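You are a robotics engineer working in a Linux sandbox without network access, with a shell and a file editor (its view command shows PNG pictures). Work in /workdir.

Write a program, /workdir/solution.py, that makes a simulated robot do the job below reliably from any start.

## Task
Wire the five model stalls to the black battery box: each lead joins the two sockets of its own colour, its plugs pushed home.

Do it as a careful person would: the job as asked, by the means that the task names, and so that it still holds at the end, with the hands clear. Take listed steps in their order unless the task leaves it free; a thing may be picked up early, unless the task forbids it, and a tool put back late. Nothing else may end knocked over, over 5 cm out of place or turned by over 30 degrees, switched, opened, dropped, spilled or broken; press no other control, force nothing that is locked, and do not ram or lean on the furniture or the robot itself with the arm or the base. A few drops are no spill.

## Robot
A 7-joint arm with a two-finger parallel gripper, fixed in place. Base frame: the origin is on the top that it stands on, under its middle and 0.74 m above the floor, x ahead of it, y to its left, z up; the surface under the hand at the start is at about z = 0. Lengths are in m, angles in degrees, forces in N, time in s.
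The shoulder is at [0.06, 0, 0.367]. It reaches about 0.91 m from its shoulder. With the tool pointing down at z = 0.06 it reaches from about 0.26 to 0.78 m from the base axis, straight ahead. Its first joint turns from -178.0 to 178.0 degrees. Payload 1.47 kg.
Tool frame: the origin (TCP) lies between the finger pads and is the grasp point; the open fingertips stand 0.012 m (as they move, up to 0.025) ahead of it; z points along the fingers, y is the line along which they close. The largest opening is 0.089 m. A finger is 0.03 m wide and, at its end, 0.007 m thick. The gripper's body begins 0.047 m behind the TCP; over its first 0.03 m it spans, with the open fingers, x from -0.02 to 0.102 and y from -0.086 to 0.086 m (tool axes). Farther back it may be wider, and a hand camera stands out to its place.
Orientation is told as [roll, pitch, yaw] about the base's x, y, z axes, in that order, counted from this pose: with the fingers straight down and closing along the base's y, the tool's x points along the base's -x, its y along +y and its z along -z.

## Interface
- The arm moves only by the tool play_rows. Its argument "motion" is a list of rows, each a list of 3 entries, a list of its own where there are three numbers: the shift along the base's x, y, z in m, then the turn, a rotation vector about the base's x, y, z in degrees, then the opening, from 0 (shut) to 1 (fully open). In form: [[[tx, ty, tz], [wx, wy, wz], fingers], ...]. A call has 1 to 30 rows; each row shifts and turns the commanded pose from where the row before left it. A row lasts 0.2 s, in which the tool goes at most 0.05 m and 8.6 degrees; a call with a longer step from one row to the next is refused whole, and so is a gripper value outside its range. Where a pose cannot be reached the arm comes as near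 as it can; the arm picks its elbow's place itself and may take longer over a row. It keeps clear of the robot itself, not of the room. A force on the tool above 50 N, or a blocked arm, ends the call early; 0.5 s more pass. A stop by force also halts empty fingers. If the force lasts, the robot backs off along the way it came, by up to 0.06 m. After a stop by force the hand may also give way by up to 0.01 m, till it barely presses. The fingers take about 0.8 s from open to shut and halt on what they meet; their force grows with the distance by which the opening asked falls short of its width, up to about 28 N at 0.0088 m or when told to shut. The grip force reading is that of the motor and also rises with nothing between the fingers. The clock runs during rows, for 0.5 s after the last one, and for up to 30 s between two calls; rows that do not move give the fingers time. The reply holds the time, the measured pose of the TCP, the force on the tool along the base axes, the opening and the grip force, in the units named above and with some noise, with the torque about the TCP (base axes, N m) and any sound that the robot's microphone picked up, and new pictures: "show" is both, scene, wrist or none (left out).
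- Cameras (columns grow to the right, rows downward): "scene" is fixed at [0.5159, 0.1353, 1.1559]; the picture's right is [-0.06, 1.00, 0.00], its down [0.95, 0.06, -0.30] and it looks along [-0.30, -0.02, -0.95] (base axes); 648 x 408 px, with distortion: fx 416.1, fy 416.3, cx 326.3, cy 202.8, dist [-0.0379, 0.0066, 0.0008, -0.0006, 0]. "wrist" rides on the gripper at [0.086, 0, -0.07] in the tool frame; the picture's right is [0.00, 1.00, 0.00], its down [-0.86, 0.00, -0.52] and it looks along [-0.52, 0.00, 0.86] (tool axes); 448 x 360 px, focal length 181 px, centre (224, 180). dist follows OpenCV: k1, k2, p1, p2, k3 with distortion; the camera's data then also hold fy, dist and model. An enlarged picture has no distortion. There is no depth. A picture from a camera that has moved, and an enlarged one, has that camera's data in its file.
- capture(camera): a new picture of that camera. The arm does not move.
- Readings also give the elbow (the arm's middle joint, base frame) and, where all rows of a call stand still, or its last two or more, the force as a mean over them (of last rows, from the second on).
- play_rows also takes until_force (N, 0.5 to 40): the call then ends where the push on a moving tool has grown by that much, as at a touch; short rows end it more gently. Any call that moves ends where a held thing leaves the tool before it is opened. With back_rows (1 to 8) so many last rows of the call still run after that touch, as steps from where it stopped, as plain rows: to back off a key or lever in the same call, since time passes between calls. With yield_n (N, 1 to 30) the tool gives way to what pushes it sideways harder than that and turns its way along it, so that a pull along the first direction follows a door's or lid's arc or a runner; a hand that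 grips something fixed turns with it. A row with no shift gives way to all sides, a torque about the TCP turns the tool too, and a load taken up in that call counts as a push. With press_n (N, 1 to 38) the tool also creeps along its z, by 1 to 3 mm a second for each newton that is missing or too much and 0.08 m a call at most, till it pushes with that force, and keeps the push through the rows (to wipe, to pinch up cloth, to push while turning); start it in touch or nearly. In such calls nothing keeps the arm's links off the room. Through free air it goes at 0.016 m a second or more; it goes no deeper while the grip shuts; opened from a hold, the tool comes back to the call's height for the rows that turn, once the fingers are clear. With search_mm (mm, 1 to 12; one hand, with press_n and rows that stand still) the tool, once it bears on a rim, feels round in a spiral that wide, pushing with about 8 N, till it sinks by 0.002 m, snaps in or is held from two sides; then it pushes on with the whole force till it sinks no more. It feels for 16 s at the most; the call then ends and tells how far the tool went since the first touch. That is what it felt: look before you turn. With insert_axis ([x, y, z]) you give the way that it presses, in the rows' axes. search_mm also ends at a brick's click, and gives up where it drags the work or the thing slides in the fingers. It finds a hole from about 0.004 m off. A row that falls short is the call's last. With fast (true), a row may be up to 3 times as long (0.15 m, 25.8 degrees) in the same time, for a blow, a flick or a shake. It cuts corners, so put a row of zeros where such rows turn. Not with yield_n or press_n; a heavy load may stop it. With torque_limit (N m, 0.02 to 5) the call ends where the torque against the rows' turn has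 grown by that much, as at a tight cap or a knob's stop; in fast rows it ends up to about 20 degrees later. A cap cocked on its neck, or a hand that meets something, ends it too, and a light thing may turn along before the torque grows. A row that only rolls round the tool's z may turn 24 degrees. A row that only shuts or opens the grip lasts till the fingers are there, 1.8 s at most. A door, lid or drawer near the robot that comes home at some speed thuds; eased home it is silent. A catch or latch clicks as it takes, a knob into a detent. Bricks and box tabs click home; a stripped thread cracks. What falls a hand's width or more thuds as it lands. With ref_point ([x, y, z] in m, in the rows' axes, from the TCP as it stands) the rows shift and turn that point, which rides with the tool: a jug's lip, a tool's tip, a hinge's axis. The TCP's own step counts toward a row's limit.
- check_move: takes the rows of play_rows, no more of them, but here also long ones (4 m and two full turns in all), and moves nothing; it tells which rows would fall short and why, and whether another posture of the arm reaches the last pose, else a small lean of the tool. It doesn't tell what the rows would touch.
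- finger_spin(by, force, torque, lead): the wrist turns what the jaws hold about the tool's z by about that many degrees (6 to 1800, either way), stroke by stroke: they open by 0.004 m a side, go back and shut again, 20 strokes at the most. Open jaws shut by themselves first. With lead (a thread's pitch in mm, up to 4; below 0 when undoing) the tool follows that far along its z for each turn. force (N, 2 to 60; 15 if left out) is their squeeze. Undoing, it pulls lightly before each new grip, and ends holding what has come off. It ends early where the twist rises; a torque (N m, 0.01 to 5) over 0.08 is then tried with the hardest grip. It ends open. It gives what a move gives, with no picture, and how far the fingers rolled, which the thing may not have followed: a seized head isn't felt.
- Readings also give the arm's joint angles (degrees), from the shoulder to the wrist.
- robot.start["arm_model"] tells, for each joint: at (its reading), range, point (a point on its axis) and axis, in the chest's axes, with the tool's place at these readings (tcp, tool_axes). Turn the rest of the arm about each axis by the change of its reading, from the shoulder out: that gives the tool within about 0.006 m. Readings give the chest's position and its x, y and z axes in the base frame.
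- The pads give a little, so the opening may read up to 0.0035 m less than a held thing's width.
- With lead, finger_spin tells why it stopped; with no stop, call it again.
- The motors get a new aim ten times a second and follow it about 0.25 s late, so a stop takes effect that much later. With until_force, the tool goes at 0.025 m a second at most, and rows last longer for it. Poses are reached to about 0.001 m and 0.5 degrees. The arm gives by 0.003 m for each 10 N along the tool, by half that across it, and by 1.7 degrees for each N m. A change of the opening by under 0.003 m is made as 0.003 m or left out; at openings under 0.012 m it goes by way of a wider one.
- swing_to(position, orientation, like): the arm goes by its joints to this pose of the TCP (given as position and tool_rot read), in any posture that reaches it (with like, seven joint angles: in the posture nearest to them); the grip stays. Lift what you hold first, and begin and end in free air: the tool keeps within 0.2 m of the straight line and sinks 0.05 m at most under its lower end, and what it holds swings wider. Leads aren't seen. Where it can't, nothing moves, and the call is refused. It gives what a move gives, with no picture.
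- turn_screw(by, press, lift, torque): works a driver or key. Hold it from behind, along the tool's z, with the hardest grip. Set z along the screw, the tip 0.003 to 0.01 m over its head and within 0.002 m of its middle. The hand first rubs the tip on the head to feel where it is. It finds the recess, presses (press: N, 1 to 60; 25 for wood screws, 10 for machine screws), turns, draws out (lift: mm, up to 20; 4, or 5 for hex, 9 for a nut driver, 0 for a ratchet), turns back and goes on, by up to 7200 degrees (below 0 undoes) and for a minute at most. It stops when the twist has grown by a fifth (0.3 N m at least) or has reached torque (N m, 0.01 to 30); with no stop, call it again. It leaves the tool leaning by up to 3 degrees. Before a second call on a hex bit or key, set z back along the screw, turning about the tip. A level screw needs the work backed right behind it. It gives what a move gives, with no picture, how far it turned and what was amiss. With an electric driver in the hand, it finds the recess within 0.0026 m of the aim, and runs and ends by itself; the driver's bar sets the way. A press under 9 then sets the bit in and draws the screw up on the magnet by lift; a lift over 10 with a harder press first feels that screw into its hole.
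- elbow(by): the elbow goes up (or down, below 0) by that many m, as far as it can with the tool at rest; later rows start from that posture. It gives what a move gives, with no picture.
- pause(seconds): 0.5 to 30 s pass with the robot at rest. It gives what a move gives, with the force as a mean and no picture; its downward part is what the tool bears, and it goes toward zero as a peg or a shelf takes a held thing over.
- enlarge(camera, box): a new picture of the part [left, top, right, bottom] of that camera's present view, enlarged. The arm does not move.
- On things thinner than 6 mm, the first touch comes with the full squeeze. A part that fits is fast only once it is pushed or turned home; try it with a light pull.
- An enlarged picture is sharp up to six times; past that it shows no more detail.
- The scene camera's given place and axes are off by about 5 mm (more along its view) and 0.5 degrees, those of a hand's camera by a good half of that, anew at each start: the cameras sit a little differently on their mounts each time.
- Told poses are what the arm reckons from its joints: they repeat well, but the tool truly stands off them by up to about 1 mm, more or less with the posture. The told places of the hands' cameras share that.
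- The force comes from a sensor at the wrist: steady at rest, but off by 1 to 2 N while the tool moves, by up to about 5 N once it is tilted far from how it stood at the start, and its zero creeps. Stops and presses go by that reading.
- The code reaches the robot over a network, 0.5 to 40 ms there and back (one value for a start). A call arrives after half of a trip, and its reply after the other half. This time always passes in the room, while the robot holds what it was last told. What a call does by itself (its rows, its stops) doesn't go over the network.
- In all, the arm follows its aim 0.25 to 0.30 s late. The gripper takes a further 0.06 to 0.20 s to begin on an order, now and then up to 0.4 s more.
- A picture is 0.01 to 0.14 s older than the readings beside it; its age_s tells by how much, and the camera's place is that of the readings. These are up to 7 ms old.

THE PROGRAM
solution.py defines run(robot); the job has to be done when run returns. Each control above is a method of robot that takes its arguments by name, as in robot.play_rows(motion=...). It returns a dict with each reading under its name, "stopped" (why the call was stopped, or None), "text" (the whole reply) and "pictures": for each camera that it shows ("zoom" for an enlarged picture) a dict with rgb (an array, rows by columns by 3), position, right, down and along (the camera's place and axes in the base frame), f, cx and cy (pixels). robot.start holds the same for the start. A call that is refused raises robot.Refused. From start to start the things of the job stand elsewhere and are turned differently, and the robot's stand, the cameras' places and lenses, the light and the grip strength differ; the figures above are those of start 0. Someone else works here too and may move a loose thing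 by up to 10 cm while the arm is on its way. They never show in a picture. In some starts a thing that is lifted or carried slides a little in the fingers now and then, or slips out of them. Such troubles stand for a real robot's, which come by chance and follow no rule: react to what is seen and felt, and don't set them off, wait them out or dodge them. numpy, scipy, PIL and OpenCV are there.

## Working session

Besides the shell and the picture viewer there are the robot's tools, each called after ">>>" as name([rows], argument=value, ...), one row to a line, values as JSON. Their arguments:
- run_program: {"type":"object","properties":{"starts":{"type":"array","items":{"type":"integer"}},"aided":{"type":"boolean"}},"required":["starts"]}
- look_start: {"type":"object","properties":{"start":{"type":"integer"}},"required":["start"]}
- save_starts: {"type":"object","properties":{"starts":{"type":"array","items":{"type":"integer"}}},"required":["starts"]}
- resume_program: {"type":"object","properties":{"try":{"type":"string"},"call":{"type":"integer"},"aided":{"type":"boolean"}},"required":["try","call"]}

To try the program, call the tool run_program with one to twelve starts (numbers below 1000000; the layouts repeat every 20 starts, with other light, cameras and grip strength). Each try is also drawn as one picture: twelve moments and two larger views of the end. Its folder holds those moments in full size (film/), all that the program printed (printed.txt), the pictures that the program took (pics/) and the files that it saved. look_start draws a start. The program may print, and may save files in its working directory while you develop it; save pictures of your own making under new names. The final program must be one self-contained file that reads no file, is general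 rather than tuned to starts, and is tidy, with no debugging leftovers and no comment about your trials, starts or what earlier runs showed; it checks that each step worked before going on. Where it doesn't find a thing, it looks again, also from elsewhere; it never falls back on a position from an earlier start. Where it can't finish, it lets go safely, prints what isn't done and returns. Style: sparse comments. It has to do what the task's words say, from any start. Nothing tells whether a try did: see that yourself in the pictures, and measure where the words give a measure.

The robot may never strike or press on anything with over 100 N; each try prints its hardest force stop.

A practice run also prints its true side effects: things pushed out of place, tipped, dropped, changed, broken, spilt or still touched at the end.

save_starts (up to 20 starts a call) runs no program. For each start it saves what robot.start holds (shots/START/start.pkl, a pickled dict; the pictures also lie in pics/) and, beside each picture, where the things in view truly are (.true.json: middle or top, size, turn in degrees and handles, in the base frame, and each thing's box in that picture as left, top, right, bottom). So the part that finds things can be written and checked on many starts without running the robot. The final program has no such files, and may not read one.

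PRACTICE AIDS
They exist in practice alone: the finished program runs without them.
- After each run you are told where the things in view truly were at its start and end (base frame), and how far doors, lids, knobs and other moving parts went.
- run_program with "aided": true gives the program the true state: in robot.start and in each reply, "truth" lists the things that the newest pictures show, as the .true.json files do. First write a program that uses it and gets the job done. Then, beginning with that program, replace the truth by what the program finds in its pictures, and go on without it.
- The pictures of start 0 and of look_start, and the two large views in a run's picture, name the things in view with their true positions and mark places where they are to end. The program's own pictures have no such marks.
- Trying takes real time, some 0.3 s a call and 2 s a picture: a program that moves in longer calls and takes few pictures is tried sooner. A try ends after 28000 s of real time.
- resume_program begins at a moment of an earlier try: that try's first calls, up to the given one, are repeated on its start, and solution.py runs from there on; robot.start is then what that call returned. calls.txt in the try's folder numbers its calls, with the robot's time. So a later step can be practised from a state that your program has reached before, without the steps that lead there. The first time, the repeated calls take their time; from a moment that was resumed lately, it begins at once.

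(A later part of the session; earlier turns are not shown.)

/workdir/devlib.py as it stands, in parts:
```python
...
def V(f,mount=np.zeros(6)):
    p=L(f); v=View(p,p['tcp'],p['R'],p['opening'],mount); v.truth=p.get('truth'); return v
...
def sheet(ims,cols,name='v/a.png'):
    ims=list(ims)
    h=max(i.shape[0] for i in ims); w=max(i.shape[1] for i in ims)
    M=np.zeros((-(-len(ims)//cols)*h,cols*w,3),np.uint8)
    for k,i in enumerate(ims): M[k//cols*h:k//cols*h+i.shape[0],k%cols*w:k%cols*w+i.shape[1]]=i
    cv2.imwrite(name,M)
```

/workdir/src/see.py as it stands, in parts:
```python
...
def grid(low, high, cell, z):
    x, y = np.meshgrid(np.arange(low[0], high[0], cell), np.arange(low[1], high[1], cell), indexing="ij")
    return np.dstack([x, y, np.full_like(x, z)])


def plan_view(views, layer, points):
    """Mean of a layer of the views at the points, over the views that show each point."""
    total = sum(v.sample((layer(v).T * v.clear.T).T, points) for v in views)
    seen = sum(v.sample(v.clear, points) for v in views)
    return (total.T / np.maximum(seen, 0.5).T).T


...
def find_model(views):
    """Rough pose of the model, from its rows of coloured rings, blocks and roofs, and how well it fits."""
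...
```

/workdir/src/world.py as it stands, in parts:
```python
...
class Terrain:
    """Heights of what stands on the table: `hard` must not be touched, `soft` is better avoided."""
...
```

```bash
cd /workdir && cat src/see.py src/plug.py src/world.py
```

```text
COLOURS = ("white", "red", "yellow", "green", "blue")
LENS = np.array([0.086, 0.0, -0.07])
WHOLE = (0, 0, 448, 360)


def ramp(x, zero, one):
    return np.clip((x - zero) / (one - zero), 0.0, 1.0)


def corners(x, y, z):
    return np.array([[a, b, c] for a in x for b in y for c in z])


def disc(radius, size=None):
    n = int(np.ceil(size or radius))
    r = np.hypot(*np.mgrid[-n:n + 1, -n:n + 1])
    return np.float32(np.clip(radius + 0.5 - r, 0, 1))


def ring_mean(image, inner, outer):
    kernel = disc(outer) - (disc(inner, outer) if inner else 0)
    return cv2.filter2D(image, -1, kernel / kernel.sum(), borderType=cv2.BORDER_CONSTANT)


def tints_of(rgb):
    """How much each pixel looks like each lead colour, from 0 to 1."""
    hue, sat, val = cv2.split(cv2.cvtColor(cv2.GaussianBlur(np.float32(rgb) / 255, (0, 0), 0.6), cv2.COLOR_RGB2HSV))
    hue = (hue + 60) % 360 - 60
    lit = ramp(val * sat, 0.06, 0.12)
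    return {
        "white": ramp(sat, 0.27, 0.15) * ramp(val, 0.45, 0.58),
        "red": lit * ramp(hue - 20 * (sat - 0.6), 11, 6) * ramp(hue, -30, -20) * ramp(sat, 0.33, 0.45),
        "yellow": lit * ramp(hue + 30 * (sat - 0.4), 43, 49) * ramp(hue, 85, 72) * ramp(sat, 0.2, 0.3),
        "green": lit * ramp(hue, 72, 90) * ramp(hue, 152, 142) * ramp(sat, 0.15, 0.25),
        "blue": lit * ramp(hue, 195, 207) * ramp(hue, 255, 242) * ramp(sat, 0.22, 0.36),
    }


def finger_boxes(opening):
    """Boxes (x, y, z ranges in the tool frame) that hold the finger on the +y side."""
    half = opening / 2
    tip = 0.025 - 0.013 * (opening / 0.089) ** 2
    return [((-0.0155, 0.0155), (half, half + 0.0075), (tip - 0.046, tip)),
            ((-0.009, 0.009), (half, half + 0.0145), (tip - 0.046, tip - 0.008)),
            ((-0.013, 0.013), (half, half + 0.026), (tip - 0.06, tip - 0.038)),
            ((-0.012, 0.012), (half, 0.062 + 0.27 * opening), (tip - 0.09, tip - 0.06))]


class View:
    """A picture of the hand camera, with the camera's place corrected by `mount`."""

    def __init__(self, picture, tcp, tool, opening, mount):
        self.rgb = picture["rgb"]
        self.tcp, self.tool, self.opening = tcp, tool, opening
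        self.told_origin = np.array(picture["position"], float)
        self.told_axes = np.column_stack([picture[k] for k in ("right", "down", "along")])
        self.f = picture["f"]
        self.centre = np.array([picture["cx"], picture["cy"]]) - 0.5
        self.set_mount(mount)
        self.clear = self.clear_of_hand()
        self.bare_tints = tints_of(self.rgb)
        self.tints = {c: t * self.clear for c, t in self.bare_tints.items()}

    def set_mount(self, mount):
        self.origin = self.told_origin + self.told_axes @ mount[:3]
        self.axes = self.told_axes @ Rotation.from_rotvec(mount[3:]).as_matrix()

    def depth(self, points):
        return (points - self.origin) @ self.axes[:, 2]

    def project(self, points):
        d = (points - self.origin) @ self.axes
        return self.centre + self.f * d[..., :2] / np.maximum(d[..., 2:], 0.004)

    def ray(self, pixel):
        d = (np.asarray(pixel, float) - self.centre) / self.f
        return unit(d @ self.axes[:, :2].T + self.axes[:, 2])

    def on_level(self, pixel, z):
        ray = self.ray(pixel)
        return self.origin + ray * (z - self.origin[2]) / ray[..., 2:]

    def sample(self, image, points):
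        pixel = np.float32(self.project(points))
        shape = pixel.shape[:-1]
        pixel = pixel.reshape(1, -1, 2) if len(shape) != 2 else pixel
        return cv2.remap(image, pixel[..., 0], pixel[..., 1], cv2.INTER_LINEAR).reshape(shape + image.shape[2:])

    def clear_of_hand(self):
        clear = np.ones(self.rgb.shape[:2], np.float32)
        boxes = [corners(*b) * [1, s, 1] for b in finger_boxes(self.opening) for s in (-1, 1)]
        for box in boxes + [corners((-0.03, 0.028), (-0.058, 0.058), (-0.075, -0.044))]:
            pixel = np.clip(self.project(self.tcp + box @ self.tool.T), -5000, 5000)
            cv2.fillConvexPoly(clear, cv2.convexHull(np.int32(pixel)), 0.0)
        return clear


def grid(low, high, cell, z):
    x, y = np.meshgrid(np.arange(low[0], high[0], cell), np.arange(low[1], high[1], cell), indexing="ij")
    return np.dstack([x, y, np.full_like(x, z)])


def plan_view(views, layer, points):
    """Mean of a layer of the views at the points, over the views that show each point."""
    total = sum(v.sample((layer(v).T * v.clear.T).T, points) for v in views)
    seen = sum(v.sample(v.clear, points) for v in views)
    return (total.T / np.maximum(seen, 0.5).T).T


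# The model in its own frame: x from the battery box to the stalls, y along the rows.
SLOTS = np.arange(-2, 3)
BOX_HOLES = np.array([[-0.070, 0.052 * k, 0.042] for k in SLOTS])
STALL_HOLES = np.array([[0.010, 0.064 * k, 0.028] for k in SLOTS])
HOLES = np.vstack([BOX_HOLES, STALL_HOLES])
ROOFS = np.array([[0.073, 0.064 * k, 0.075] for k in SLOTS])


def placed(points, pose):
    c, s = np.cos(pose[2]), np.sin(pose[2])
    return points @ np.array([[c, s, 0], [-s, c, 0], [0, 0, 1]]) + [pose[0], pose[1], 0.0]


def unplaced(points, pose):
    return placed(points - [pose[0], pose[1], 0.0], (0.0, 0.0, -pose[2]))


def find_model(views):
    """Rough pose of the model, from its rows of coloured rings, blocks and roofs, and how well it fits."""
    low, high, cell = np.array([-0.05, -0.6]), np.array([0.7, 0.7]), 0.003
    parts = []
    for spots, inner, outer, rim in ((BOX_HOLES, 0.006, 0.012, 0.024), (STALL_HOLES, 0, 0.014, 0.03),
                                     (ROOFS, 0, 0.025, 0.05)):
        points = grid(low, high, cell, spots[0, 2])
        answers = []
        for colour in COLOURS:
            tint = plan_view(views, lambda v: v.tints[colour], points)
            answers.append(ring_mean(tint, inner / cell, outer / cell)
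                           - ring_mean(tint, 1.35 * outer / cell, rim / cell))
        parts.append((spots, np.pad(np.clip(np.max(answers, 0), 0, 0.7), 60)))
    rows, cols = points.shape[:2]
    best = (0.0, None)
    for yaw in np.radians(np.arange(-90, 90, 1.5)):
        score = np.zeros((rows, cols), np.float32)
        for spots, answer in parts:
            for i, j in np.int32(np.round(placed(spots, (0, 0, yaw))[:, :2] / cell)) + 60:
                score += answer[i:i + rows, j:j + cols]
        i, j = np.unravel_index(score.argmax(), score.shape)
        if score[i, j] / 15 > best[0]:
            best = (score[i, j] / 15, np.array([*(low + cell * np.array([i, j])), yaw]))
    return best[1], best[0]


def find_hole(view, place, on_box, reach):
    """The socket's centre, on the level of `place` and within `reach` of it, or None."""
    cell = 0.0004
    span = (0.017 if on_box else 0.009) / cell
    n = int(np.ceil(span)) + int(reach / cell)
    points = grid((-n, -n), (n + 1, n + 1), 1, 0) * cell + place
    rgb = view.sample(np.float32(view.rgb), points)
    if on_box:
        feature = rgb.max(2)
        pattern = disc(0.012 / cell, span) - disc(0.0063 / cell, span)
    else:
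        middle = rgb[n - 25:n + 26, n - 25:n + 26].reshape(-1, 3)
        feature = np.minimum(np.linalg.norm(rgb - np.median(middle, 0), axis=2), 70).astype(np.float32)
        pattern = disc(0.0037 / cell, span)
    match = cv2.matchTemplate(feature, pattern, cv2.TM_CCOEFF_NORMED)
    i, j = np.unravel_index(match.argmax(), match.shape)
    if match[i, j] < 0.6 or not (0 < i < len(match) - 1 and 0 < j < len(match) - 1):
        return None
    fine = [(a - c) / (2 * (a - 2 * b + c) - 1e-9) for a, b, c in (match[i - 1:i + 2, j], match[i, j - 1:j + 2])]
    found = place + cell * np.array([i + fine[0] - len(match) // 2, j + fine[1] - len(match) // 2, 0])
    around = found + span * cell * heading(np.arange(0, 360, 45))
    return found if view.sample(view.clear, around).min() > 0.5 else None


def sight_holes(views, pose, reach, skip=()):
    sights = []
    for view in views:
        for k, place in enumerate(placed(HOLES, pose)):
            found = None if k in skip else find_hole(view, place, k < 5, reach)
            if found is not None:
                sights.append((view, k, view.project(found)))
    return sights


def misses(sights, holes):
    return np.array([(v.project(holes[k]) - pixel) * v.depth(holes[k]) / v.f for v, k, pixel in sights])


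# A plug in its own frame: the origin in the middle of its body, x toward the pin.
Plug = namedtuple("Plug", "centre axis match")
TIP, TAIL = 0.023, 0.025
BODY = np.vstack([corners((-a, a), (-b, b), (-c, c)) for a, b, c in
                  ((0.013, 0.0048, 0.0048), (0.0118, 0.006, 0.0048), (0.0118, 0.0048, 0.006))])
RELIEF = np.array([[x, r * np.cos(a), r * np.sin(a)] for x, r in ((-0.012, 0.0036), (-0.029, 0.002))
                   for a in np.radians(np.arange(0, 360, 45))])


def plug_frame(axis):
    across = unit(np.cross(UP, axis) + [1e-9, 0, 0])
    return np.array([axis, across, np.cross(axis, across)])


def outside(pixels, shape):
    """How far each pixel lies outside the convex hull of the shape's pixels."""
    hull = cv2.convexHull(np.float32(shape), returnPoints=False)[:, 0]
    first, second = shape[hull], shape[np.roll(hull, -1)]
    normals = unit((second - first)[:, ::-1] * [1, -1])
    return (pixels @ normals.T - (normals * first).sum(1)).max(1)


class Patch:
    """Samples of one colour in a view, round the place where a plug is sought."""

    def __init__(self, view, tint, usable, place, span=0.036, n=56):
        self.view = view
        self.scale = view.f / view.depth(place)
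        steps = np.linspace(-span, span, n) * self.scale
        pixels = np.float32(np.dstack(np.meshgrid(steps, steps)) + view.project(place))
        smooth = cv2.GaussianBlur(tint, (0, 0), max(0.3, 0.35 * (steps[1] - steps[0])))
        keep = cv2.remap(usable, pixels[..., 0], pixels[..., 1], cv2.INTER_LINEAR) > 0.9
        self.tint = cv2.remap(smooth, pixels[..., 0], pixels[..., 1], cv2.INTER_LINEAR)[keep]
        self.pixels = pixels[keep].astype(float)

    def gap(self, centre, frame):
        return np.minimum(*[outside(self.pixels, self.view.project(centre + part @ frame))
                            for part in (BODY, RELIEF)]) / self.scale

    def misfit(self, centre, frame, blur):
        return ramp(self.gap(centre, frame), blur, -blur) - self.tint

    def match(self, centre, frame):
        """The colour's share inside the outline, less its share just round it."""
        gap = self.gap(centre, frame)
        inner, rim = self.tint[gap < -0.0006], self.tint[(gap > 0.0012) & (gap < 0.007)]
        return inner.mean() - rim.mean() if len(inner) > 50 and len(rim) > 80 else 0.0


def fit_plug(patches, centre, axis, slack=(0.02, 0.02, 0.02, 1.0, 0.3), blurs=(0.003, 0.0012)):
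    """The pose near the given one whose outline fits the patches: centre, axis and match."""
    slack, frame = np.array(slack), plug_frame(axis)

    def pose(x):
        return centre + x[:3], plug_frame(unit(axis + x[3:] @ frame[1:]))

    def residual(x, blur):
        return np.concatenate([p.misfit(*pose(x), blur) for p in patches] + [2 * x / slack])

    x = np.zeros(5)
    for blur in blurs:
        x = least_squares(residual, x, args=(blur,), x_scale=[1, 1, 1, 60, 60], max_nfev=14, ftol=1e-4).x
    centre, frame = pose(x)
    return Plug(centre, frame[0], float(np.mean([p.match(centre, frame) for p in patches])))


def plug_spots(views, tints, around, reach):
    """Places where all the views show a lump of the colour as thick as a plug."""
    cell, levels = 0.002, np.arange(0.006, 0.1, 0.005)
    answers = []
    for z in levels:
        points = grid(around[:2] - reach, around[:2] + reach, cell, z)
        tint = np.min([v.sample(t, points) for v, t in zip(views, tints)], 0)
        answers.append(ring_mean(tint, 0, 2.2) + 0.5 * ring_mean(tint, 2.2, 5.5)
                       - 1.5 * ring_mean(tint, 8.5, 11.5) - z)
    best = np.max(answers, 0)
    peaks = np.argwhere((best == cv2.dilate(best, np.ones((11, 11)))) & (best > 0.7))
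    peaks = sorted(peaks, key=lambda p: -best[p[0], p[1]])[:6]
    return [np.array([*points[i, j, :2], levels[np.argmax([a[i, j] for a in answers])]]) for i, j in peaks]


def find_plugs(views, colour, usable, around, reach):
    """The loose plugs of a colour; `usable` masks out what else has that colour in each view."""
    tints = [v.tints[colour] * u for v, u in zip(views, usable)]
    plugs = []
    for spot in plug_spots(views, tints, around, reach):
        patches = [Patch(v, t, u, spot) for v, t, u in zip(views, tints, usable)]
        axes = heading(np.arange(0.0, 360.0, 20.0))
        axis = min(axes, key=lambda a: sum(np.sum(p.misfit(spot, plug_frame(a), 0.003) ** 2) for p in patches))
        first = fit_plug(patches, spot, axis)
        plug = max(first, fit_plug(patches, first.centre, -first.axis), key=lambda p: p.match)
        if plug.match > 0.55:
            plugs.append(plug)
    kept = []
    for plug in sorted(plugs, key=lambda p: p.centre[2] - p.match):
        if all(np.linalg.norm(v.project(plug.centre) - v.project(p.centre)) * v.depth(p.centre) / v.f > 0.009
               for p in kept for v in views):
            kept.append(plug)
    return kept


BOARD = 0.014
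STAND = [((-0.2, 0.133), (-0.14, 0.215), 0.10), ((-0.15, -0.05), (0.118, 0.218), 2.0),
         ((-0.01, 0.13), (-0.07, 0.07), 2.0)]
BASE = ((-0.105, 0.105), (-0.165, 0.165), 0.016)
PARTS = ([((-0.095, -0.045), (-0.135, 0.135), 0.042)]
         + [((x - 0.016, x + 0.016), (y - 0.016, y + 0.016), z) for x, y, z in STALL_HOLES]
         + [((x, 0.10), (-0.157, 0.157), 0.0712 + 0.215 * (x - 0.044)) for x in np.arange(0.044, 0.1, 0.01)])


def skin(box, step):
    """Points on the faces of a box."""
    ticks = [np.linspace(a, b, int(np.ceil((b - a) / step)) + 1) for a, b in box]
    points = corners(*ticks)
    return points[(np.isclose(points, points[0]) | np.isclose(points, points[-1])).any(1)]


def hand_points(opening):
    """Points on the hand and the wrist, in the tool frame."""
    fingers = np.vstack([skin(box, 0.0055) for box in finger_boxes(opening)])
    lens_axes = np.array([[-0.86, 0, -0.52], [0, 1, 0], [-0.52, 0, 0.86]])
    camera = LENS + skin(((-0.0125, 0.0145), (-0.0125, 0.0125), (-0.031, -0.003)), 0.007) @ lens_axes
    stalk = np.linspace([0.09, 0, -0.095], [0.037, 0, -0.125], 8)
    rim = heading(np.arange(0.0, 360.0, 12.0))
    wrist = [r * rim + [0, 0, z] for r, z in ((0.048, -0.145), (0.05, -0.17), (0.052, -0.2), (0.08, -0.225),
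                                               (0.09, -0.26), (0.08, -0.3))]
    return np.vstack([fingers, fingers * [1, -1, 1], camera, stalk, *wrist,
                      skin(((-0.023, 0.023), (-0.052, 0.052), (-0.077, -0.047)), 0.008),
                      skin(((-0.038, 0.038), (-0.052, 0.052), (-0.145, -0.077)), 0.011),
                      skin(((-0.056, -0.033), (-0.025, 0.025), (-0.125, -0.084)), 0.01)])


class Terrain:
    """Heights of what stands on the table: `hard` must not be touched, `soft` is better avoided."""

    LOW, HIGH, CELL, TALL = np.array([-0.3, -0.9]), np.array([0.9, 0.9]), 0.002, 0.3

    def __init__(self, views, model_pose):
        step = 0.006
        points = grid(self.LOW, self.HIGH, step, BOARD)
        hue, sat, _ = cv2.split(cv2.cvtColor(plan_view(views, lambda v: np.float32(v.rgb) / 255, points),
                                             cv2.COLOR_RGB2HSV))
        near = np.linalg.norm(points[..., :2] - model_pose[:2], axis=2) < 0.6
        table_hue = np.percentile(hue[near & (sat > 0.3) & (hue > 5) & (hue < 45)], 30)
        local = np.abs(unplaced(points, model_pose))
        on_model = (local[..., 0] < BASE[0][1]) & (local[..., 1] < BASE[1][1])
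        self.boards = self.rectangles(near & ~on_model & (hue > table_hue + 5.5) & (hue < 50) & (sat > 0.25), step)
        clutter = np.full(hue.shape, self.TALL, np.float32)
        bare = [self.wood(v, table_hue) for v in views]
        for z in np.arange(0.2, -0.001, -0.01):
            points[..., 2] = z
            clutter[np.max([v.sample(b, points) for v, b in zip(views, bare)], 0) > 0.7] = z
        clutter[(local[..., 0] < 0.15) & (local[..., 1] < 0.21)] = 0
        clutter[(points[..., 0] < 0.16) & (np.abs(points[..., 1] - 0.0375) < 0.21)] = 0
        on_board = np.zeros(hue.shape, np.uint8)
        for board in self.boards:
            cv2.fillConvexPoly(on_board, np.int32(np.round((board - self.LOW) / step)[:, ::-1]), 1)
        clutter[on_board > 0] = 0
        clutter = cv2.morphologyEx(clutter, cv2.MORPH_OPEN, np.ones((4, 4)))
        beyond = (clutter > 0) & (points[..., 0] > 0.5)
        clutter[int(np.percentile(beyond.argmax(0)[np.abs(points[0, :, 1]) < 0.4], 70)):] = 2.0
        shape = np.int32(np.round((self.HIGH - self.LOW) / self.CELL))
        self.clutter = cv2.resize(cv2.dilate(clutter, np.ones((3, 3))), tuple(shape[::-1]))
        self.build(model_pose, [], [])

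    def wood(self, view, table_hue):
        """Where a view shows the bare table or a bare board."""
        hue, sat, val = cv2.split(cv2.cvtColor(np.float32(view.rgb) / 255, cv2.COLOR_RGB2HSV))
        most = np.full(hue.shape, table_hue + 6, np.float32)
        for board in self.boards:
            outline = np.c_[board + 0.015 * unit(board - board.mean(0)), np.full(4, BOARD)]
            cv2.fillConvexPoly(most, np.int32(np.clip(view.project(outline), -5000, 5000)), 70.0)
        return view.clear * ((hue > table_hue - 9) & (hue < most) & (sat > 0.25) & (val > 0.15))

    def rectangles(self, mask, step):
        mask = cv2.morphologyEx(np.uint8(mask), cv2.MORPH_OPEN, np.ones((2, 2)))
        mask = cv2.morphologyEx(mask, cv2.MORPH_CLOSE, np.ones((7, 7)))
        mask = cv2.morphologyEx(mask, cv2.MORPH_OPEN, np.ones((9, 9)))
        found = []
        for contour in cv2.findContours(mask, cv2.RETR_EXTERNAL, cv2.CHAIN_APPROX_NONE)[0]:
            middle, size, angle = cv2.minAreaRect(contour)
            if 0.1 < min(size) * step and max(size) * step < 0.4:
                found.append(self.LOW + step * cv2.boxPoints((middle, np.add(size, 1), angle))[:, ::-1])
        return found

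    def raise_to(self, heights, outline, z):
        mask = np.zeros(heights.shape, np.uint8)
        cv2.fillConvexPoly(mask, cv2.convexHull(np.int32(16 * (outline[:, 1::-1] - self.LOW[::-1]) / self.CELL)),
                           1, shift=4)
        np.maximum(heights, z, out=heights, where=mask > 0)

    def build(self, model_pose, seated, loose):
        """Draws the maps anew, with the sockets that hold a plug and the loose plugs."""
        self.ground = np.zeros_like(self.clutter)
        for board in self.boards:
            self.raise_to(self.ground, board, BOARD)
        self.raise_to(self.ground, placed(corners(*BASE[:2], [0]), model_pose), BASE[2])
        things = self.clutter.copy()
        for x, y, z in STAND:
            self.raise_to(things, corners(x, y, [0]), z)
        for x, y, z in PARTS:
            self.raise_to(things, placed(corners(x, y, [0]), model_pose), z)
        for plug in loose:
            body = plug.centre + BODY @ plug_frame(plug.axis)
            self.raise_to(things, body, body[:, 2].max())
        cords = np.zeros_like(things)
        square = corners((-1, 1), (-1, 1), [0])
        for hole in placed(HOLES[list(seated)], model_pose):
            self.raise_to(things, hole + 0.0075 * square, hole[2] + 0.039)
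            self.raise_to(cords, hole + 0.02 * square, hole[2] + 0.08)
        self.hard = np.maximum(self.ground, things)
        wide = cv2.dilate(things, np.uint8(disc(3.5) > 0.5))
        self.soft = np.maximum(cords, np.where(wide > 0, wide + 0.005, 0))

    def at(self, heights, points):
        index = np.int32((points[..., :2] - self.LOW) / self.CELL + 0.5)
        index = np.clip(index, 0, np.array(heights.shape) - 1)
        return heights[index[..., 0], index[..., 1]]

    def sink(self, cloud, place, turn):
        """How deep the hand would stand in the hard map, and how much of it in the soft one."""
        points = place + cloud @ turn.T
        return ((self.at(self.hard, points) - points[:, 2]).max(),
                np.clip(self.at(self.soft, points) - points[:, 2], 0, 0.02).sum())
```

```bash
cd /workdir && cat runs/011_start0/log.txt | cut -c1-200; cat runs/011_start0/printed.txt; cat devlib.py; cat t7.py
```

```text
  # 1 swing  1.8 [0.3067, 0.1133, 0.3253] [   4  -24    0  142   24   84 -138] 0.0887 [0.9, 0.3, -1.0]  
  # pic 0
  # 3 swing  3.5 [0.3961, 0.2496, 0.3509] [ 22 -25   2 147  50  45 -88] 0.0887 [0.9, 1.1, 0.1]  
  # pic 1
  # 5 swing  7.8 [0.3963, -0.2495, 0.3512] [-23 -25  -1 147 -49  45  88] 0.0887 [-1.0, -0.4, 0.2]  
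  # pic 2
  # 7 swing  9.5 [0.2989, -0.0673, 0.3261] [  8 -32   0 147 -24  85 134] 0.0887 [-0.3, -0.6, -0.4]  
  # pic 3
model [ 0.274 -0.048  0.   ] 0.69886863
  # 9 swing  12.3 [0.2723, -0.0685, 0.2497] [-15 -50  -3 169  -2  61  74] 0.0887 [0.2, -0.1, 0.0]  
  # 10 play_  13.1 [0.2722, -0.0684, 0.2498] [-15 -50  -3 169  -2  61  74] 0.0887 [0.0, 0.1, -0.1]  
  # pic 4
  # 12 swing  17.2 [0.2726, -0.0273, 0.2502] [ -6 -53  -1 170  -1  62 -96] 0.0887 [0.1, -0.1, -0.2]  
  # 13 play_  18.0 [0.2727, -0.0274, 0.2502] [ -6 -53  -1 170  -1  62 -96] 0.0887 [0.1, -0.2, -0.1]  
  # pic 5
calibrate 35 [ 0.0005 -0.0009 -0.0012  0.0017 -0.0057  0.0028  0.274  -0.0504 -0.0003] [0.3179 1.1343 1.7343]
sockets {'white': (3, 5), 'red': (2, 9), 'yellow': (1, 8), 'green': (4, 7), 'blue': (0, 6)}
Traceback (most recent call last):
  File "solution.py", line 1112, in run
    job.work()
    ~~~~~~~~^^
  File "solution.py", line 1092, in work
    views = self.stereo(middle, 1.6)
  File "solution.py", line 741, in stereo
    self.put_camera(np.array([*around[:2], 0.36]), sides, 16.0)
    ~~~~~~~~~~~~~~~^^^^^^^^^^^^^^^^^^^^^^^^^^^^^^^^^^^^^^^^^^^^
  File "solution.py", line 722, in put_camera
    raise Stuck("the camera cannot be brought there")
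<run_path>.Stuck: the camera cannot be brought there
import pickle,glob,sys,time
src=''.join(open(f'src/{n}.py').read() for n in open('order.txt').read().split())
exec(compile(src,'all','exec'))
log=lambda *a:None
plug_error=lambda *a:''
np.set_printoptions(precision=4,suppress=True,linewidth=170)
def L(f): return pickle.load(open(f,'rb'))
def V(f,mount=np.zeros(6)):
    p=L(f); v=View(p,p['tcp'],p['R'],p['opening'],mount); v.truth=p.get('truth'); return v
PAL={'white':(255,255,255),'red':(0,0,255),'yellow':(0,255,255),'green':(0,255,0),'blue':(255,60,0)}
def tintpic(v):
    o=sum(v.tints[c][...,None]*np.array(PAL[c]) for c in COLOURS)+(1-v.clear)[...,None]*np.array([80,0,80])
    return np.uint8(np.clip(o,0,255))
def sheet(ims,cols,name='v/a.png'):
    ims=list(ims)
    h=max(i.shape[0] for i in ims); w=max(i.shape[1] for i in ims)
    M=np.zeros((-(-len(ims)//cols)*h,cols*w,3),np.uint8)
    for k,i in enumerate(ims): M[k//cols*h:k//cols*h+i.shape[0],k%cols*w:k%cols*w+i.shape[1]]=i
    cv2.imwrite(name,M)
import devlib
from devlib import *
devlib.log=print
class R:
    start=L('shots/0/start.pkl')
r='runs/010_start0/'; vs=[V(r+f'v00{k}.pkl') for k in range(4)]
J=Job(R); J.pose=np.array([0.274,-0.05,0]); J.terrain=T=Terrain(vs,J.pose); J.seated={3}; J.redraw()
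im=cv2.applyColorMap(np.uint8(np.sqrt(np.clip(T.hard/0.3,0,1))*255),cv2.COLORMAP_JET); cv2.imwrite('v/a.png',im)
devlib.log=lambda *a: print(*a) if a[0]=='shifts' else None
p=Plug(np.array([0.25,0.19,0.02]),heading(110.),1); an=J.holes()[3]+0.04*UP
t=time.time(); G=J.grasps(p,(45.,60.,75.,90.,110.)); print(time.time()-t,[(round(g[0],1),g[1].angle) for g in G])
c,hold,pose,q=G[2]; t=time.time(); J.shifts(pose,q,hold,5,an,an); print(time.time()-t)
```

```bash
cd /workdir && cat > t8.py <<'E'
import devlib
from devlib import *
ims=[]
for s in (0,12,4):
    r=f'runs/011_start{s}/'; vs=[V(r+f'v00{k}.pkl') for k in range(4)]
    pose,sc=find_model(vs); T=Terrain(vs,pose)
    print(s,pose,[b.mean(0) for b in T.boards])
    im=cv2.applyColorMap(np.uint8(np.sqrt(np.clip(T.hard/0.3,0,1))*255),cv2.COLORMAP_JET); ims.append(cv2.resize(im,None,fx=.6,fy=.6))
    pts=grid(T.LOW,T.HIGH,0.002/.6,0.01)
    ims.append(np.uint8(plan_view(vs,lambda v:np.float32(v.rgb),pts))[...,::-1])
sheet(ims,2)
E
python3 t8.py; ls -la --time-style=full-iso runs/011_start4 | sed -n '1,12p'
```

```text
0 [ 0.274 -0.048  0.   ] [array([0.7822, 0.1317]), array([ 0.777, -0.144]), array([0.312, 0.27 ]), array([ 0.3067, -0.3485])]
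12 [0.232  0.093  0.0262] [array([ 0.711, -0.144]), array([0.2579, 0.4303]), array([ 0.259 , -0.1974])]
4 [0.328 0.048 0.   ] [array([0.3032, 0.3729]), array([ 0.2698, -0.231 ])]
total 49804
drwxr-xr-x  4 agent agent    4096 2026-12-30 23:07:46.642031155 +0000 .
drwxr-xr-x 19 agent agent    4096 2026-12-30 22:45:33.537982431 +0000 ..
-rw-r--r--  1 agent agent    7904 1970-01-01 00:00:00.000000000 +0000 calls.txt
drwxr-xr-x  2 agent agent    4096 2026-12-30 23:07:46.610031154 +0000 film
-rw-r--r--  1 agent agent 1613936 1970-01-01 00:00:00.000000000 +0000 film.png
-rw-r--r--  1 agent agent   46788 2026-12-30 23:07:31.631182418 +0000 log.txt
drwxr-xr-x  2 agent agent   12288 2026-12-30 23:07:31.624625648 +0000 pics
-rw-r--r--  1 agent agent     280 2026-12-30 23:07:31.631182418 +0000 printed.txt
-rw-r--r--  1 agent agent   57360 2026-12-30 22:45:32.883989901 +0000 solution.py
-rw-r--r--  1 agent agent  486941 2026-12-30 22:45:35.724502802 +0000 v000.pkl
-rw-r--r--  1 agent agent  486938 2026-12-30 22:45:37.266051830 +0000 v001.pkl
```

View /workdir/v/a.png

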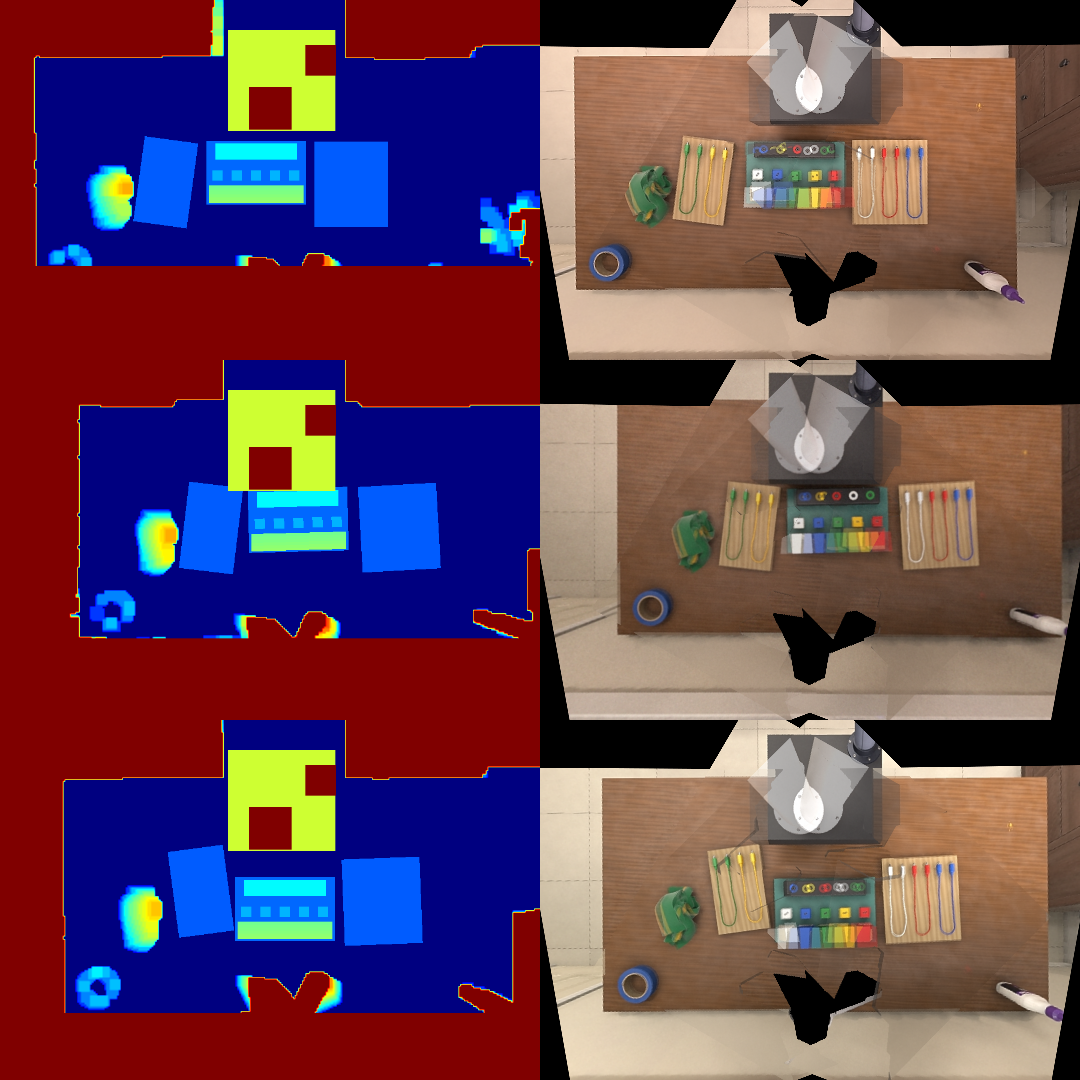

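```bash
cd /workdir && grep -v '  # [0-9p]' runs/011_start4/log.txt | grep -v '^grasp' | cut -c1-210; grep -n -i 'force' runs/011_start4/log.txt | grep -v "until_force': [0-9.]*} [0-9. ]*\[[^]]*\] \[[^]]*\] [0-9.]* \[[^]]*\] *$" | grep -i 'above\|50\|limit' | cut -c1-250 | head
```

```text
model [0.328 0.048 0.   ] 0.6999607
calibrate 40 [-0.001   0.0033 -0.0005 -0.0009 -0.0004  0.006   0.3325  0.0483  0.0172] [0.2572 0.6114 1.197 ]
sockets {'white': (3, 5), 'red': (2, 9), 'yellow': (1, 8), 'green': (4, 7), 'blue': (0, 6)}
plugs white [(array([0.207, 0.26 , 0.021]), -178, 4, 0.94, 'err[1.9 0.4 1.1]mm 4deg'), (array([0.205, 0.302, 0.021]), -178, 4, 0.93, 'err[1.5 0.1 1. ]mm 4deg')]
plugs red [(array([0.2  , 0.382, 0.017]), -177, 1, 0.88, 'err[ 1.2 -0.  -2.8]mm 1deg'), (array([0.202, 0.34 , 0.017]), -177, 1, 0.87, 'err[ 1.1 -0.2 -3.1]mm 1deg')]
plugs yellow []
plugs green []
plugs blue [(array([0.199, 0.42 , 0.019]), -178, 0, 0.92, 'err[ 1.7  0.3 -1.5]mm 1deg'), (array([0.196, 0.462, 0.018]), -178, -2, 0.91, 'err[ 1.4  0.5 -2.1]mm 3deg')]
plugs yellow []
plugs green [(array([ 0.172, -0.27 ,  0.019]), -173, 3, 0.95, 'err[ 0.6 -0.  -0.6]mm 3deg'), (array([ 0.177, -0.312,  0.019]), -172, 1, 0.95, 'err[ 1.1 -0.8 -1.2]mm 1deg'), (array([ 0.263, -0.453,  0.009]), -79
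===== white 32.2
plugs white [(array([0.206, 0.26 , 0.019]), -177, 1, 0.93, 'err[ 1.5  0.3 -1. ]mm 1deg'), (array([0.204, 0.302, 0.019]), -178, 1, 0.92, 'err[ 1.4  0.3 -0.9]mm 1deg')]
carries 3 [(-5, 172, 10.4, 0.0), (0, 177, 10.7, 0.0)]
carries 3 [(110, -72, 1.1, 0.0), (105, -77, 1.1, 0.0)]
plan True 30.0 [  33.   47.    4.  116.   28.   74. -168.]
sight [ 0.2 -0.2  0. ] 0 0.96 err[1.7 0.1 0. ]mm 0deg
touch [-0.5 -0.6  0.7]
  held gripped [-7.7  0.4 28. ] 30 world [0.205 0.26  0.02 ] pic 13
carries 3 [(110, -72, 1.1, 0.0), (105, -77, 1.1, 0.0)]
track [1, 2, 3, 4, 6, 7] 6 [-0.6156  0.5802  0.4864]
  held over [-7.2  0.3 28.1] 31 world [0.261 0.098 0.113] pic 15
contact [-1.8 -0.4  1. ]
pressed 20 [-1.2  1.7 -9.9] snap stopped in row 10: it sank and bears again, or is held from 
===== white 67.4
plugs white [(array([0.216, 0.284, 0.021]), 124, 1, 0.92, 'err[0.4 0.4 1.1]mm 57deg')]
plan False 75.0 [  59.   20.    5.  151.   83.   12. -144.]
sight [ 0.1 -0.8  0. ] 1 0.93 err[ 0.5 -0.4  0. ]mm 56deg
touch [0.5 0.1 0.9]
  held gripped [ 2.3 -0.1 24.5] 75 world [0.2159 0.285  0.02  ] pic 19
shifts [(array([0.231, 0.28 , 0.02 ]), 154, 30, 2.2), (array([0.261, 0.34 , 0.02 ]), 154, 30, 2.2)]
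sight [-7. 13. -0.] -32 0.86 err[-0.1  2.2 -0.1]mm 89deg
STUCK the white plug sprang away
===== white 94.5
plugs white [(array([0.226, 0.29 , 0.022]), 118, 1, 0.92, 'err[ 0.6 -0.1  2. ]mm 90deg')]
plan False 75.0 [  58.   21.    4.  150.   86.   11. -141.]
sight [-0.1 -0.6  0. ] 0 0.93 err[ 0.5 -0.8  0. ]mm 90deg
touch [ 0.6 -0.1  0.8]
  held gripped [ 0.9  1.1 24.1] -34 world [0.2269 0.2905 0.02  ] pic 24
shifts [(array([0.231, 0.28 , 0.02 ]), 163, 45, 2.2), (array([0.261, 0.37 , 0.02 ]), 148, 30, 2.2)]
sight [-8.5 12.4 -0. ] -32 0.85 err[-1.3  1.4 -0. ]mm 89deg
STUCK the white plug sprang away
===== white 123.0
plugs white [(array([0.224, 0.289, 0.023]), 125, 0, 0.92, 'err[-0.1 -1.   3.1]mm 90deg'), (array([0.437, 0.212, 0.023]), 2, 17, 0.62, 'err[177.5 112.7 -33.3]mm 72deg')]
plan False 75.0 [  58.   20.    4.  150.   79.   12. -141.]
sight [-1.2  0.2  0. ] 0 0.92 err[-1.4 -0.8  3.1]mm 90deg
touch [-0.2 -0.2 -1.8]
  held gripped [ 0.3  0.8 24.2] 69 world [0.2237 0.2897 0.02  ] pic 29
shifts [(array([0.261, 0.34 , 0.02 ]), 154, 30, 2.1), (array([0.231, 0.28 , 0.02 ]), 154, 30, 2.1)]
sight [-10.7  11.9  -0. ] -26 0.92 err[-1.8  4.  -4.2]mm 78deg
STUCK the white plug sprang away
===== red 152.5
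plugs red [(array([0.191, 0.342, 0.018]), -174, 0, 0.87, 'err[ 0.9  0.1 -2.3]mm 1deg'), (array([0.2  , 0.382, 0.018]), -178, 0, 0.87, 'err[ 1.2  0.3 -2.1]mm 1deg')]
carries 9 [(-175, 0, 14.6, 0.1), (-170, 4, 15.6, 0.1)]
carries 9 [(125, -60, 0.3, 0.0), (130, -55, 0.3, 0.0)]
plan True 30.0 [  44.   52.    3.  104.   33.   78. -163.]
sight [1.2 0.3 0. ] 0 0.98 err[2.2 0.4 0. ]mm 0deg
touch [0.2 0.3 0.6]
  held gripped [-7.1 -0.3 29. ] 30 world [0.19   0.3419 0.02  ] pic 34
carries 9 [(125, -61, 0.3, 0.0), (130, -56, 0.3, 0.0)]
track [0, 1, 4, 5, 6, 7, 8, 9] 8 [ 0.1512 -0.457   0.4042]
  held over [-6.5 -0.4 28.8] 31 world [0.338 0.176 0.098] pic 36
contact [-0.6  0.2  1.6]
pressed 20 [-1.3  4.  -8.7] snap stopped in row 10: it sank and bears again, or is held from 
===== red 182.8
plugs red [(array([0.231, 0.35 , 0.017]), 138, -2, 0.85, 'err[-0.1 -1.  -2.8]mm 89deg')]
plan False 110.0 [ 86.  29. -14. 135. -25.  28. -41.]
sight [ 1.9 -1.2 -0. ] 0 0.82 err[ 1.8 -2.2 -0. ]mm 88deg
touch [-0.2  0.8  0.6]
  held gripped [ 1.3  1.3 24.8] -66 world [0.2319 0.3515 0.02  ] pic 40
shifts [(array([0.25 , 0.387, 0.02 ]), 167, 30, 1.7), (array([0.25 , 0.417, 0.02 ]), 167, 30, 1.8)]
sight [4. 2. 0.] -16 0.96 err[ 1.6  0.1 -1. ]mm 1deg
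touch [ 0.8 -0.2  0.7]
  held regripped [-7.1 -0.9 28.9] 32 world [0.2515 0.3851 0.02  ] pic 42
carries 2 [(5, -162, 2.1, 0.1), (0, -167, 2.2, 0.1)]
track [0, 1, 2, 4] 4 [ 0.3574 -0.4375  1.3981]
  held over [-6.7 -0.1 29.1] 30 world [0.261 0.047 0.112] pic 44
contact [-0.2  0.   2. ]
pressed 20 [ 1.5  0.8 -8. ] snap stopped in row 10: it sank and bears again, or is held from 
===== green 230.5
plugs green [(array([ 0.178, -0.312,  0.019]), -172, -1, 0.95, 'err[ 1.9 -0.4 -0.8]mm 1deg'), (array([ 0.172, -0.27 ,  0.02 ]), -173, 0, 0.94, 'err[ 1.3  0.2 -0.5]mm 1deg')]
carries 7 [(105, -82, 3.2, 1.4), (110, -77, 3.3, 1.5)]
carries 7 [(-95, 77, 1.3, 0.1), (-100, 72, 1.4, 0.3)]
plan True 30.0 [-31.  43.  -6. 126. -37.  66. 168.]
sight [0.6 0.3 0. ] 0 0.98 err[1.9 0.5 0. ]mm 0deg
touch [0.2 0.6 0.4]
  held gripped [-7.   0.3 28.7] 30 world [ 0.171  -0.2691  0.02  ] pic 48
carries 7 [(-95, 77, 1.2, 0.1), (-100, 72, 1.4, 0.3)]
  held over [-6.6  0.2 28.5] 31 world [0.342 0.047 0.099] pic 50
contact [-0.8 -0.5  1.3]
pressed 20 [-0.5 -0.8 -9.7] snap stopped in row 10: it sank and bears again, or is held from 
===== green 274.9
plugs green [(array([ 0.302, -0.158,  0.021]), -103, -8, 0.9, 'err[ 0.4 -0.   0.7]mm 88deg')]
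plan False 60.0 [-13.  19.  -6. 155. -84.  28. 168.]
sight [-1.  -0.1  0. ] -2 0.96 err[-0.6 -0.1  0.1]mm 90deg
touch [0.1 0.3 0.7]
  held gripped [-0.3 -0.7 25.5] -63 world [ 0.302  -0.1572  0.0219] pic 54
shifts [(array([ 0.252, -0.192,  0.02 ]), -135, -30, 2.3), (array([ 0.222, -0.192,  0.02 ]), -150, -45, 2.3)]
sight [-2.3 -2.4  0. ] -6 0.93 err[-0.7 -0.8 -1. ]mm 1deg
touch [-0.1 -0.9  0.8]
  held regripped [-6.7  0.5 29.5] 30 world [ 0.248  -0.1961  0.02  ] pic 56
carries 4 [(0, 135, 1.7, 0.1), (5, 140, 1.7, 0.1)]
track [4] 1 [-0.0224 -0.1508  0.3289]
  held over [-6.6  0.7 30.2] 30 world [0.259 0.148 0.111] pic 58
contact [ 0.5 -1.1  2.1]
pressed 20 [ 2.1  0.2 -7.5] snap stopped in row 10: it sank and bears again, or is held from 
===== blue 322.1
plugs blue [(array([0.197, 0.462, 0.019]), -177, -1, 0.92, 'err[ 2.2 -0.  -1. ]mm 1deg'), (array([0.199, 0.42 , 0.019]), -177, -1, 0.92, 'err[ 2.2  0.1 -1.1]mm 1deg')]
carries 6 [(100, -82, 3.1, 2.0), (105, -77, 3.2, 2.1)]
plan True 30.0 [  47.   59.    3.   90.   38.   82. -156.]
sight [-0.4  0.3  0. ] 0 0.97 err[1.8 0.4 0. ]mm 0deg
touch [0.4 0.5 0.8]
  held gripped [-7.3  0.2 28.8] 30 world [0.197  0.4209 0.02  ] pic 62
carries 6 [(100, -82, 3.1, 2.0), (105, -77, 3.2, 2.1)]
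track [0, 1, 5, 6] 4 [ 0.2912  0.6041 -4.6494]
  held over [-7.2 -0.8 28. ] 31 world [ 0.343 -0.017  0.099] pic 64
contact [-0.1  0.6  0.6]
pressed 20 [-0.7  1.7 -8.2] snap stopped in row 10: it sank and bears again, or is held from 
===== blue 353.7
plugs blue [(array([0.319, 0.282, 0.023]), 111, 3, 0.95, 'err[-0.2 -0.5  0.7]mm 13deg')]
plan False 75.0 [  44.   25.    4.  143.   65.   13. -128.]
sight [0.1 0.3 0. ] -1 0.96 err[-0.  -0.2 -1.9]mm 14deg
touch [0.6 0.7 1. ]
  held gripped [ 2.1  0.5 23.5] 58 world [0.3198 0.2835 0.0209] pic 68
shifts [(array([ 0.494, -0.105,  0.006]), 95, -15, 3.4), (array([ 0.524, -0.135,  0.006]), 80, -30, 3.4)]
sight [ 0.7 12.6  0.1] -8 0.93 err[  2.2   8.3 -19.5]mm 86deg
touch [ 0.4 -1.4 -0. ]
  held regripped [ 8.1 -1.4 22.6] 115 world [ 0.4912 -0.09    0.0226] pic 70
carries 0 [(25, -70, 0.7, 0.0), (20, -75, 0.7, 0.0)]
track [0, 1, 5] 3 [ 0.2213 -0.8642  0.8431]
  held over [ 7.2  0.4 23.3] 32 world [ 0.2783 -0.0525  0.1102] pic 72
contact [ 1.4 -1.9 -2.3]
pressed 20 [ 17.2  -2.8 -18. ] None stopped in row 10: the force on the tool passed its limit at
pressed 34 [ 17.7  -3.2 -18.7] None stopped in row 5: the force on the tool passed its limit at 
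  held failed [ 8.   0.7 22.2] 27 world [ 0.2972 -0.0546  0.0422] pic 73
STUCK the blue plug did not go home
===== blue 409.6
plugs blue [(array([ 0.295, -0.026,  0.051]), -154, 7, 0.74, 'err[-5.8 32.1 20.6]mm 67deg')]
plan False 75.0 [  4.  11.  -3. 156. -16.  34. 169.]
sight [-3.1 -6.5 -0. ] 10 0.41 err[-8.9 25.5 20.6]mm 59deg
STUCK the blue plug is no longer where it was seen
===== blue 423.3
plugs blue [(array([ 0.301, -0.057,  0.032]), 55, -24, 0.88, 'err[0.6 0.8 1.9]mm 63deg')]
STUCK the blue plug lies out of the fingers' reach
===== yellow 431.9
plugs yellow []
plugs yellow []
plugs yellow [(array([ 0.173, -0.18 ,  0.018]), -160, 4, 0.68, 'err[ 4.2  1.7 -2.3]mm 4deg'), (array([ 0.176, -0.226,  0.017]), -169, 4, 0.6, 'err[10.2  1.3 -2.7]mm 4deg')]
carries 1 [(0, -199, 3.2, 0.1), (5, -194, 3.2, 0.2)]
carries 1 [(-75, 85, 1.3, 0.1), (-80, 80, 1.3, 0.0)]
plan True 30.0 [ -4.  39. -14. 140. -29.  57. 170.]
sight [-3.  -0.7  0. ] -1 0.95 err[1.2 1.  0. ]mm 0deg
touch [0.5 0.6 0.6]
  held gripped [-6.8  0.3 29.4] 30 world [ 0.1681 -0.1803  0.02  ] pic 86
carries 1 [(-75, 86, 1.3, 0.1), (-80, 81, 1.3, 0.0)]
track [1] 1 [-1.1948  0.3069 -2.001 ]
  held over [-7.  -0.1 28.2] 31 world [ 0.263 -0.006  0.113] pic 88
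contact [-0.2 -0.4  0.7]
pressed 20 [ 0.5 -1.9 -8.3] snap stopped in row 10: it sank and bears again, or is held from 
===== yellow 472.8
plugs yellow [(array([ 0.211, -0.164,  0.011]), -107, -6, 0.64, 'err[  3.2   7.7 -11.3]mm 8deg')]
STUCK the yellow plug lies out of the fingers' reach
===== yellow 481.1
plugs yellow [(array([ 0.209, -0.171,  0.024]), -106, -10, 0.71, 'err[0.9 1.  1.4]mm 4deg')]
plan False 110.0 [-67.  19.   3. 154.  34.  35.   9.]
sight [0.4 1.  0. ] 0 0.89 err[1.3 2.  1.4]mm 4deg
touch [-0.3 -0.5 -0.9]
  held gripped [ 1.   0.4 24.1] 107 world [ 0.2077 -0.1719  0.0228] pic 94
shifts [(array([ 0.292, -0.275,  0.02 ]), -151, -45, 5.4), (array([ 0.262, -0.275,  0.02 ]), -151, -45, 5.4)]
sight [5.4 2.4 0. ] 14 0.98 err[ 0.6 -0.1 -1. ]mm 1deg
touch [0.  0.1 0.4]
  held regripped [-8.8 -0.  25.5] 30 world [ 0.2991 -0.2715  0.02  ] pic 96
carries 8 [(-95, 56, 4.3, 2.9), (100, 251, 6.7, 2.8)]
  held over [-9.4  0.4 25.2] 30 world [0.34  0.113 0.103] pic 98
contact [-0.6  0.2 -2.2]
pressed 20 [ -0.4  -1.5 -12.5] snap stopped in row 10: it sank and bears again, or is held from 
133:  # 78 play_ {'until_force': 3} 107.3 [0.2291, 0.2837, 0.0422] [  62   21    1  150   87   12 -142] 0.0264 [0.4, 0.3, -0.5]  stopped in row 6: the force on the tool changed by as much as was asked; the commanded pos
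173:  # 100 play_ {'until_force': 3} 136.8 [0.227, 0.2839, 0.0424] [  64   21   -2  150   83   14 -144] 0.0259 [0.7, -0.1, 0.2]  stopped in row 6: the force on the tool changed by as much as was asked; the commanded pos
256:  # 150 play_ {'until_force': 2.5} 202.8 [0.2403, 0.388, 0.0437] [ 82  30 -13 134 -45  19 -54] 0.012 [0.6, -0.4, -0.3]  stopped in row 6: the force on the tool changed by as much as was asked; the commanded pos
369:  # 223 play_ {'until_force': 3} 315.7 [0.2808, 0.1493, 0.0863] [ 52  17 -25 146  27  50   3] 0.012 [1.7, 0.0, -0.3]  stopped in row 3: the force on the tool changed by as much as was asked; the commanded pos
463:  # 281 play_ {'press_n': 20} 405.0 [0.2998, -0.0519, 0.0662] [-14  16   9 150 -25  42  -6] 0.0125 [3.1, 0.5, 0.8]  stopped in row 10: the force on the tool passed its limit at 121 N (the readings are from 
464:pressed 20 [ 17.2  -2.8 -18. ] None stopped in row 10: the force on the tool passed its limit at
465:  # 282 play_ {'press_n': 34} 406.4 [0.3003, -0.0523, 0.0655] [-14  16   9 151 -25  42  -6] 0.0125 [1.9, 0.7, 1.8]  stopped in row 5: the force on the tool passed its limit at 50 N (the readings are from af
466:pressed 34 [ 17.7  -3.2 -18.7] None stopped in row 5: the force on the tool passed its limit at 
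613:  # 355 play_ {'until_force': 2.5} 505.1 [0.2836, -0.2795, 0.0437] [-63  23   8 145  62  19  36] 0.012 [0.5, -0.1, 0.1]  stopped in row 7: the force on the tool changed by as much as was asked; the commanded pos
```

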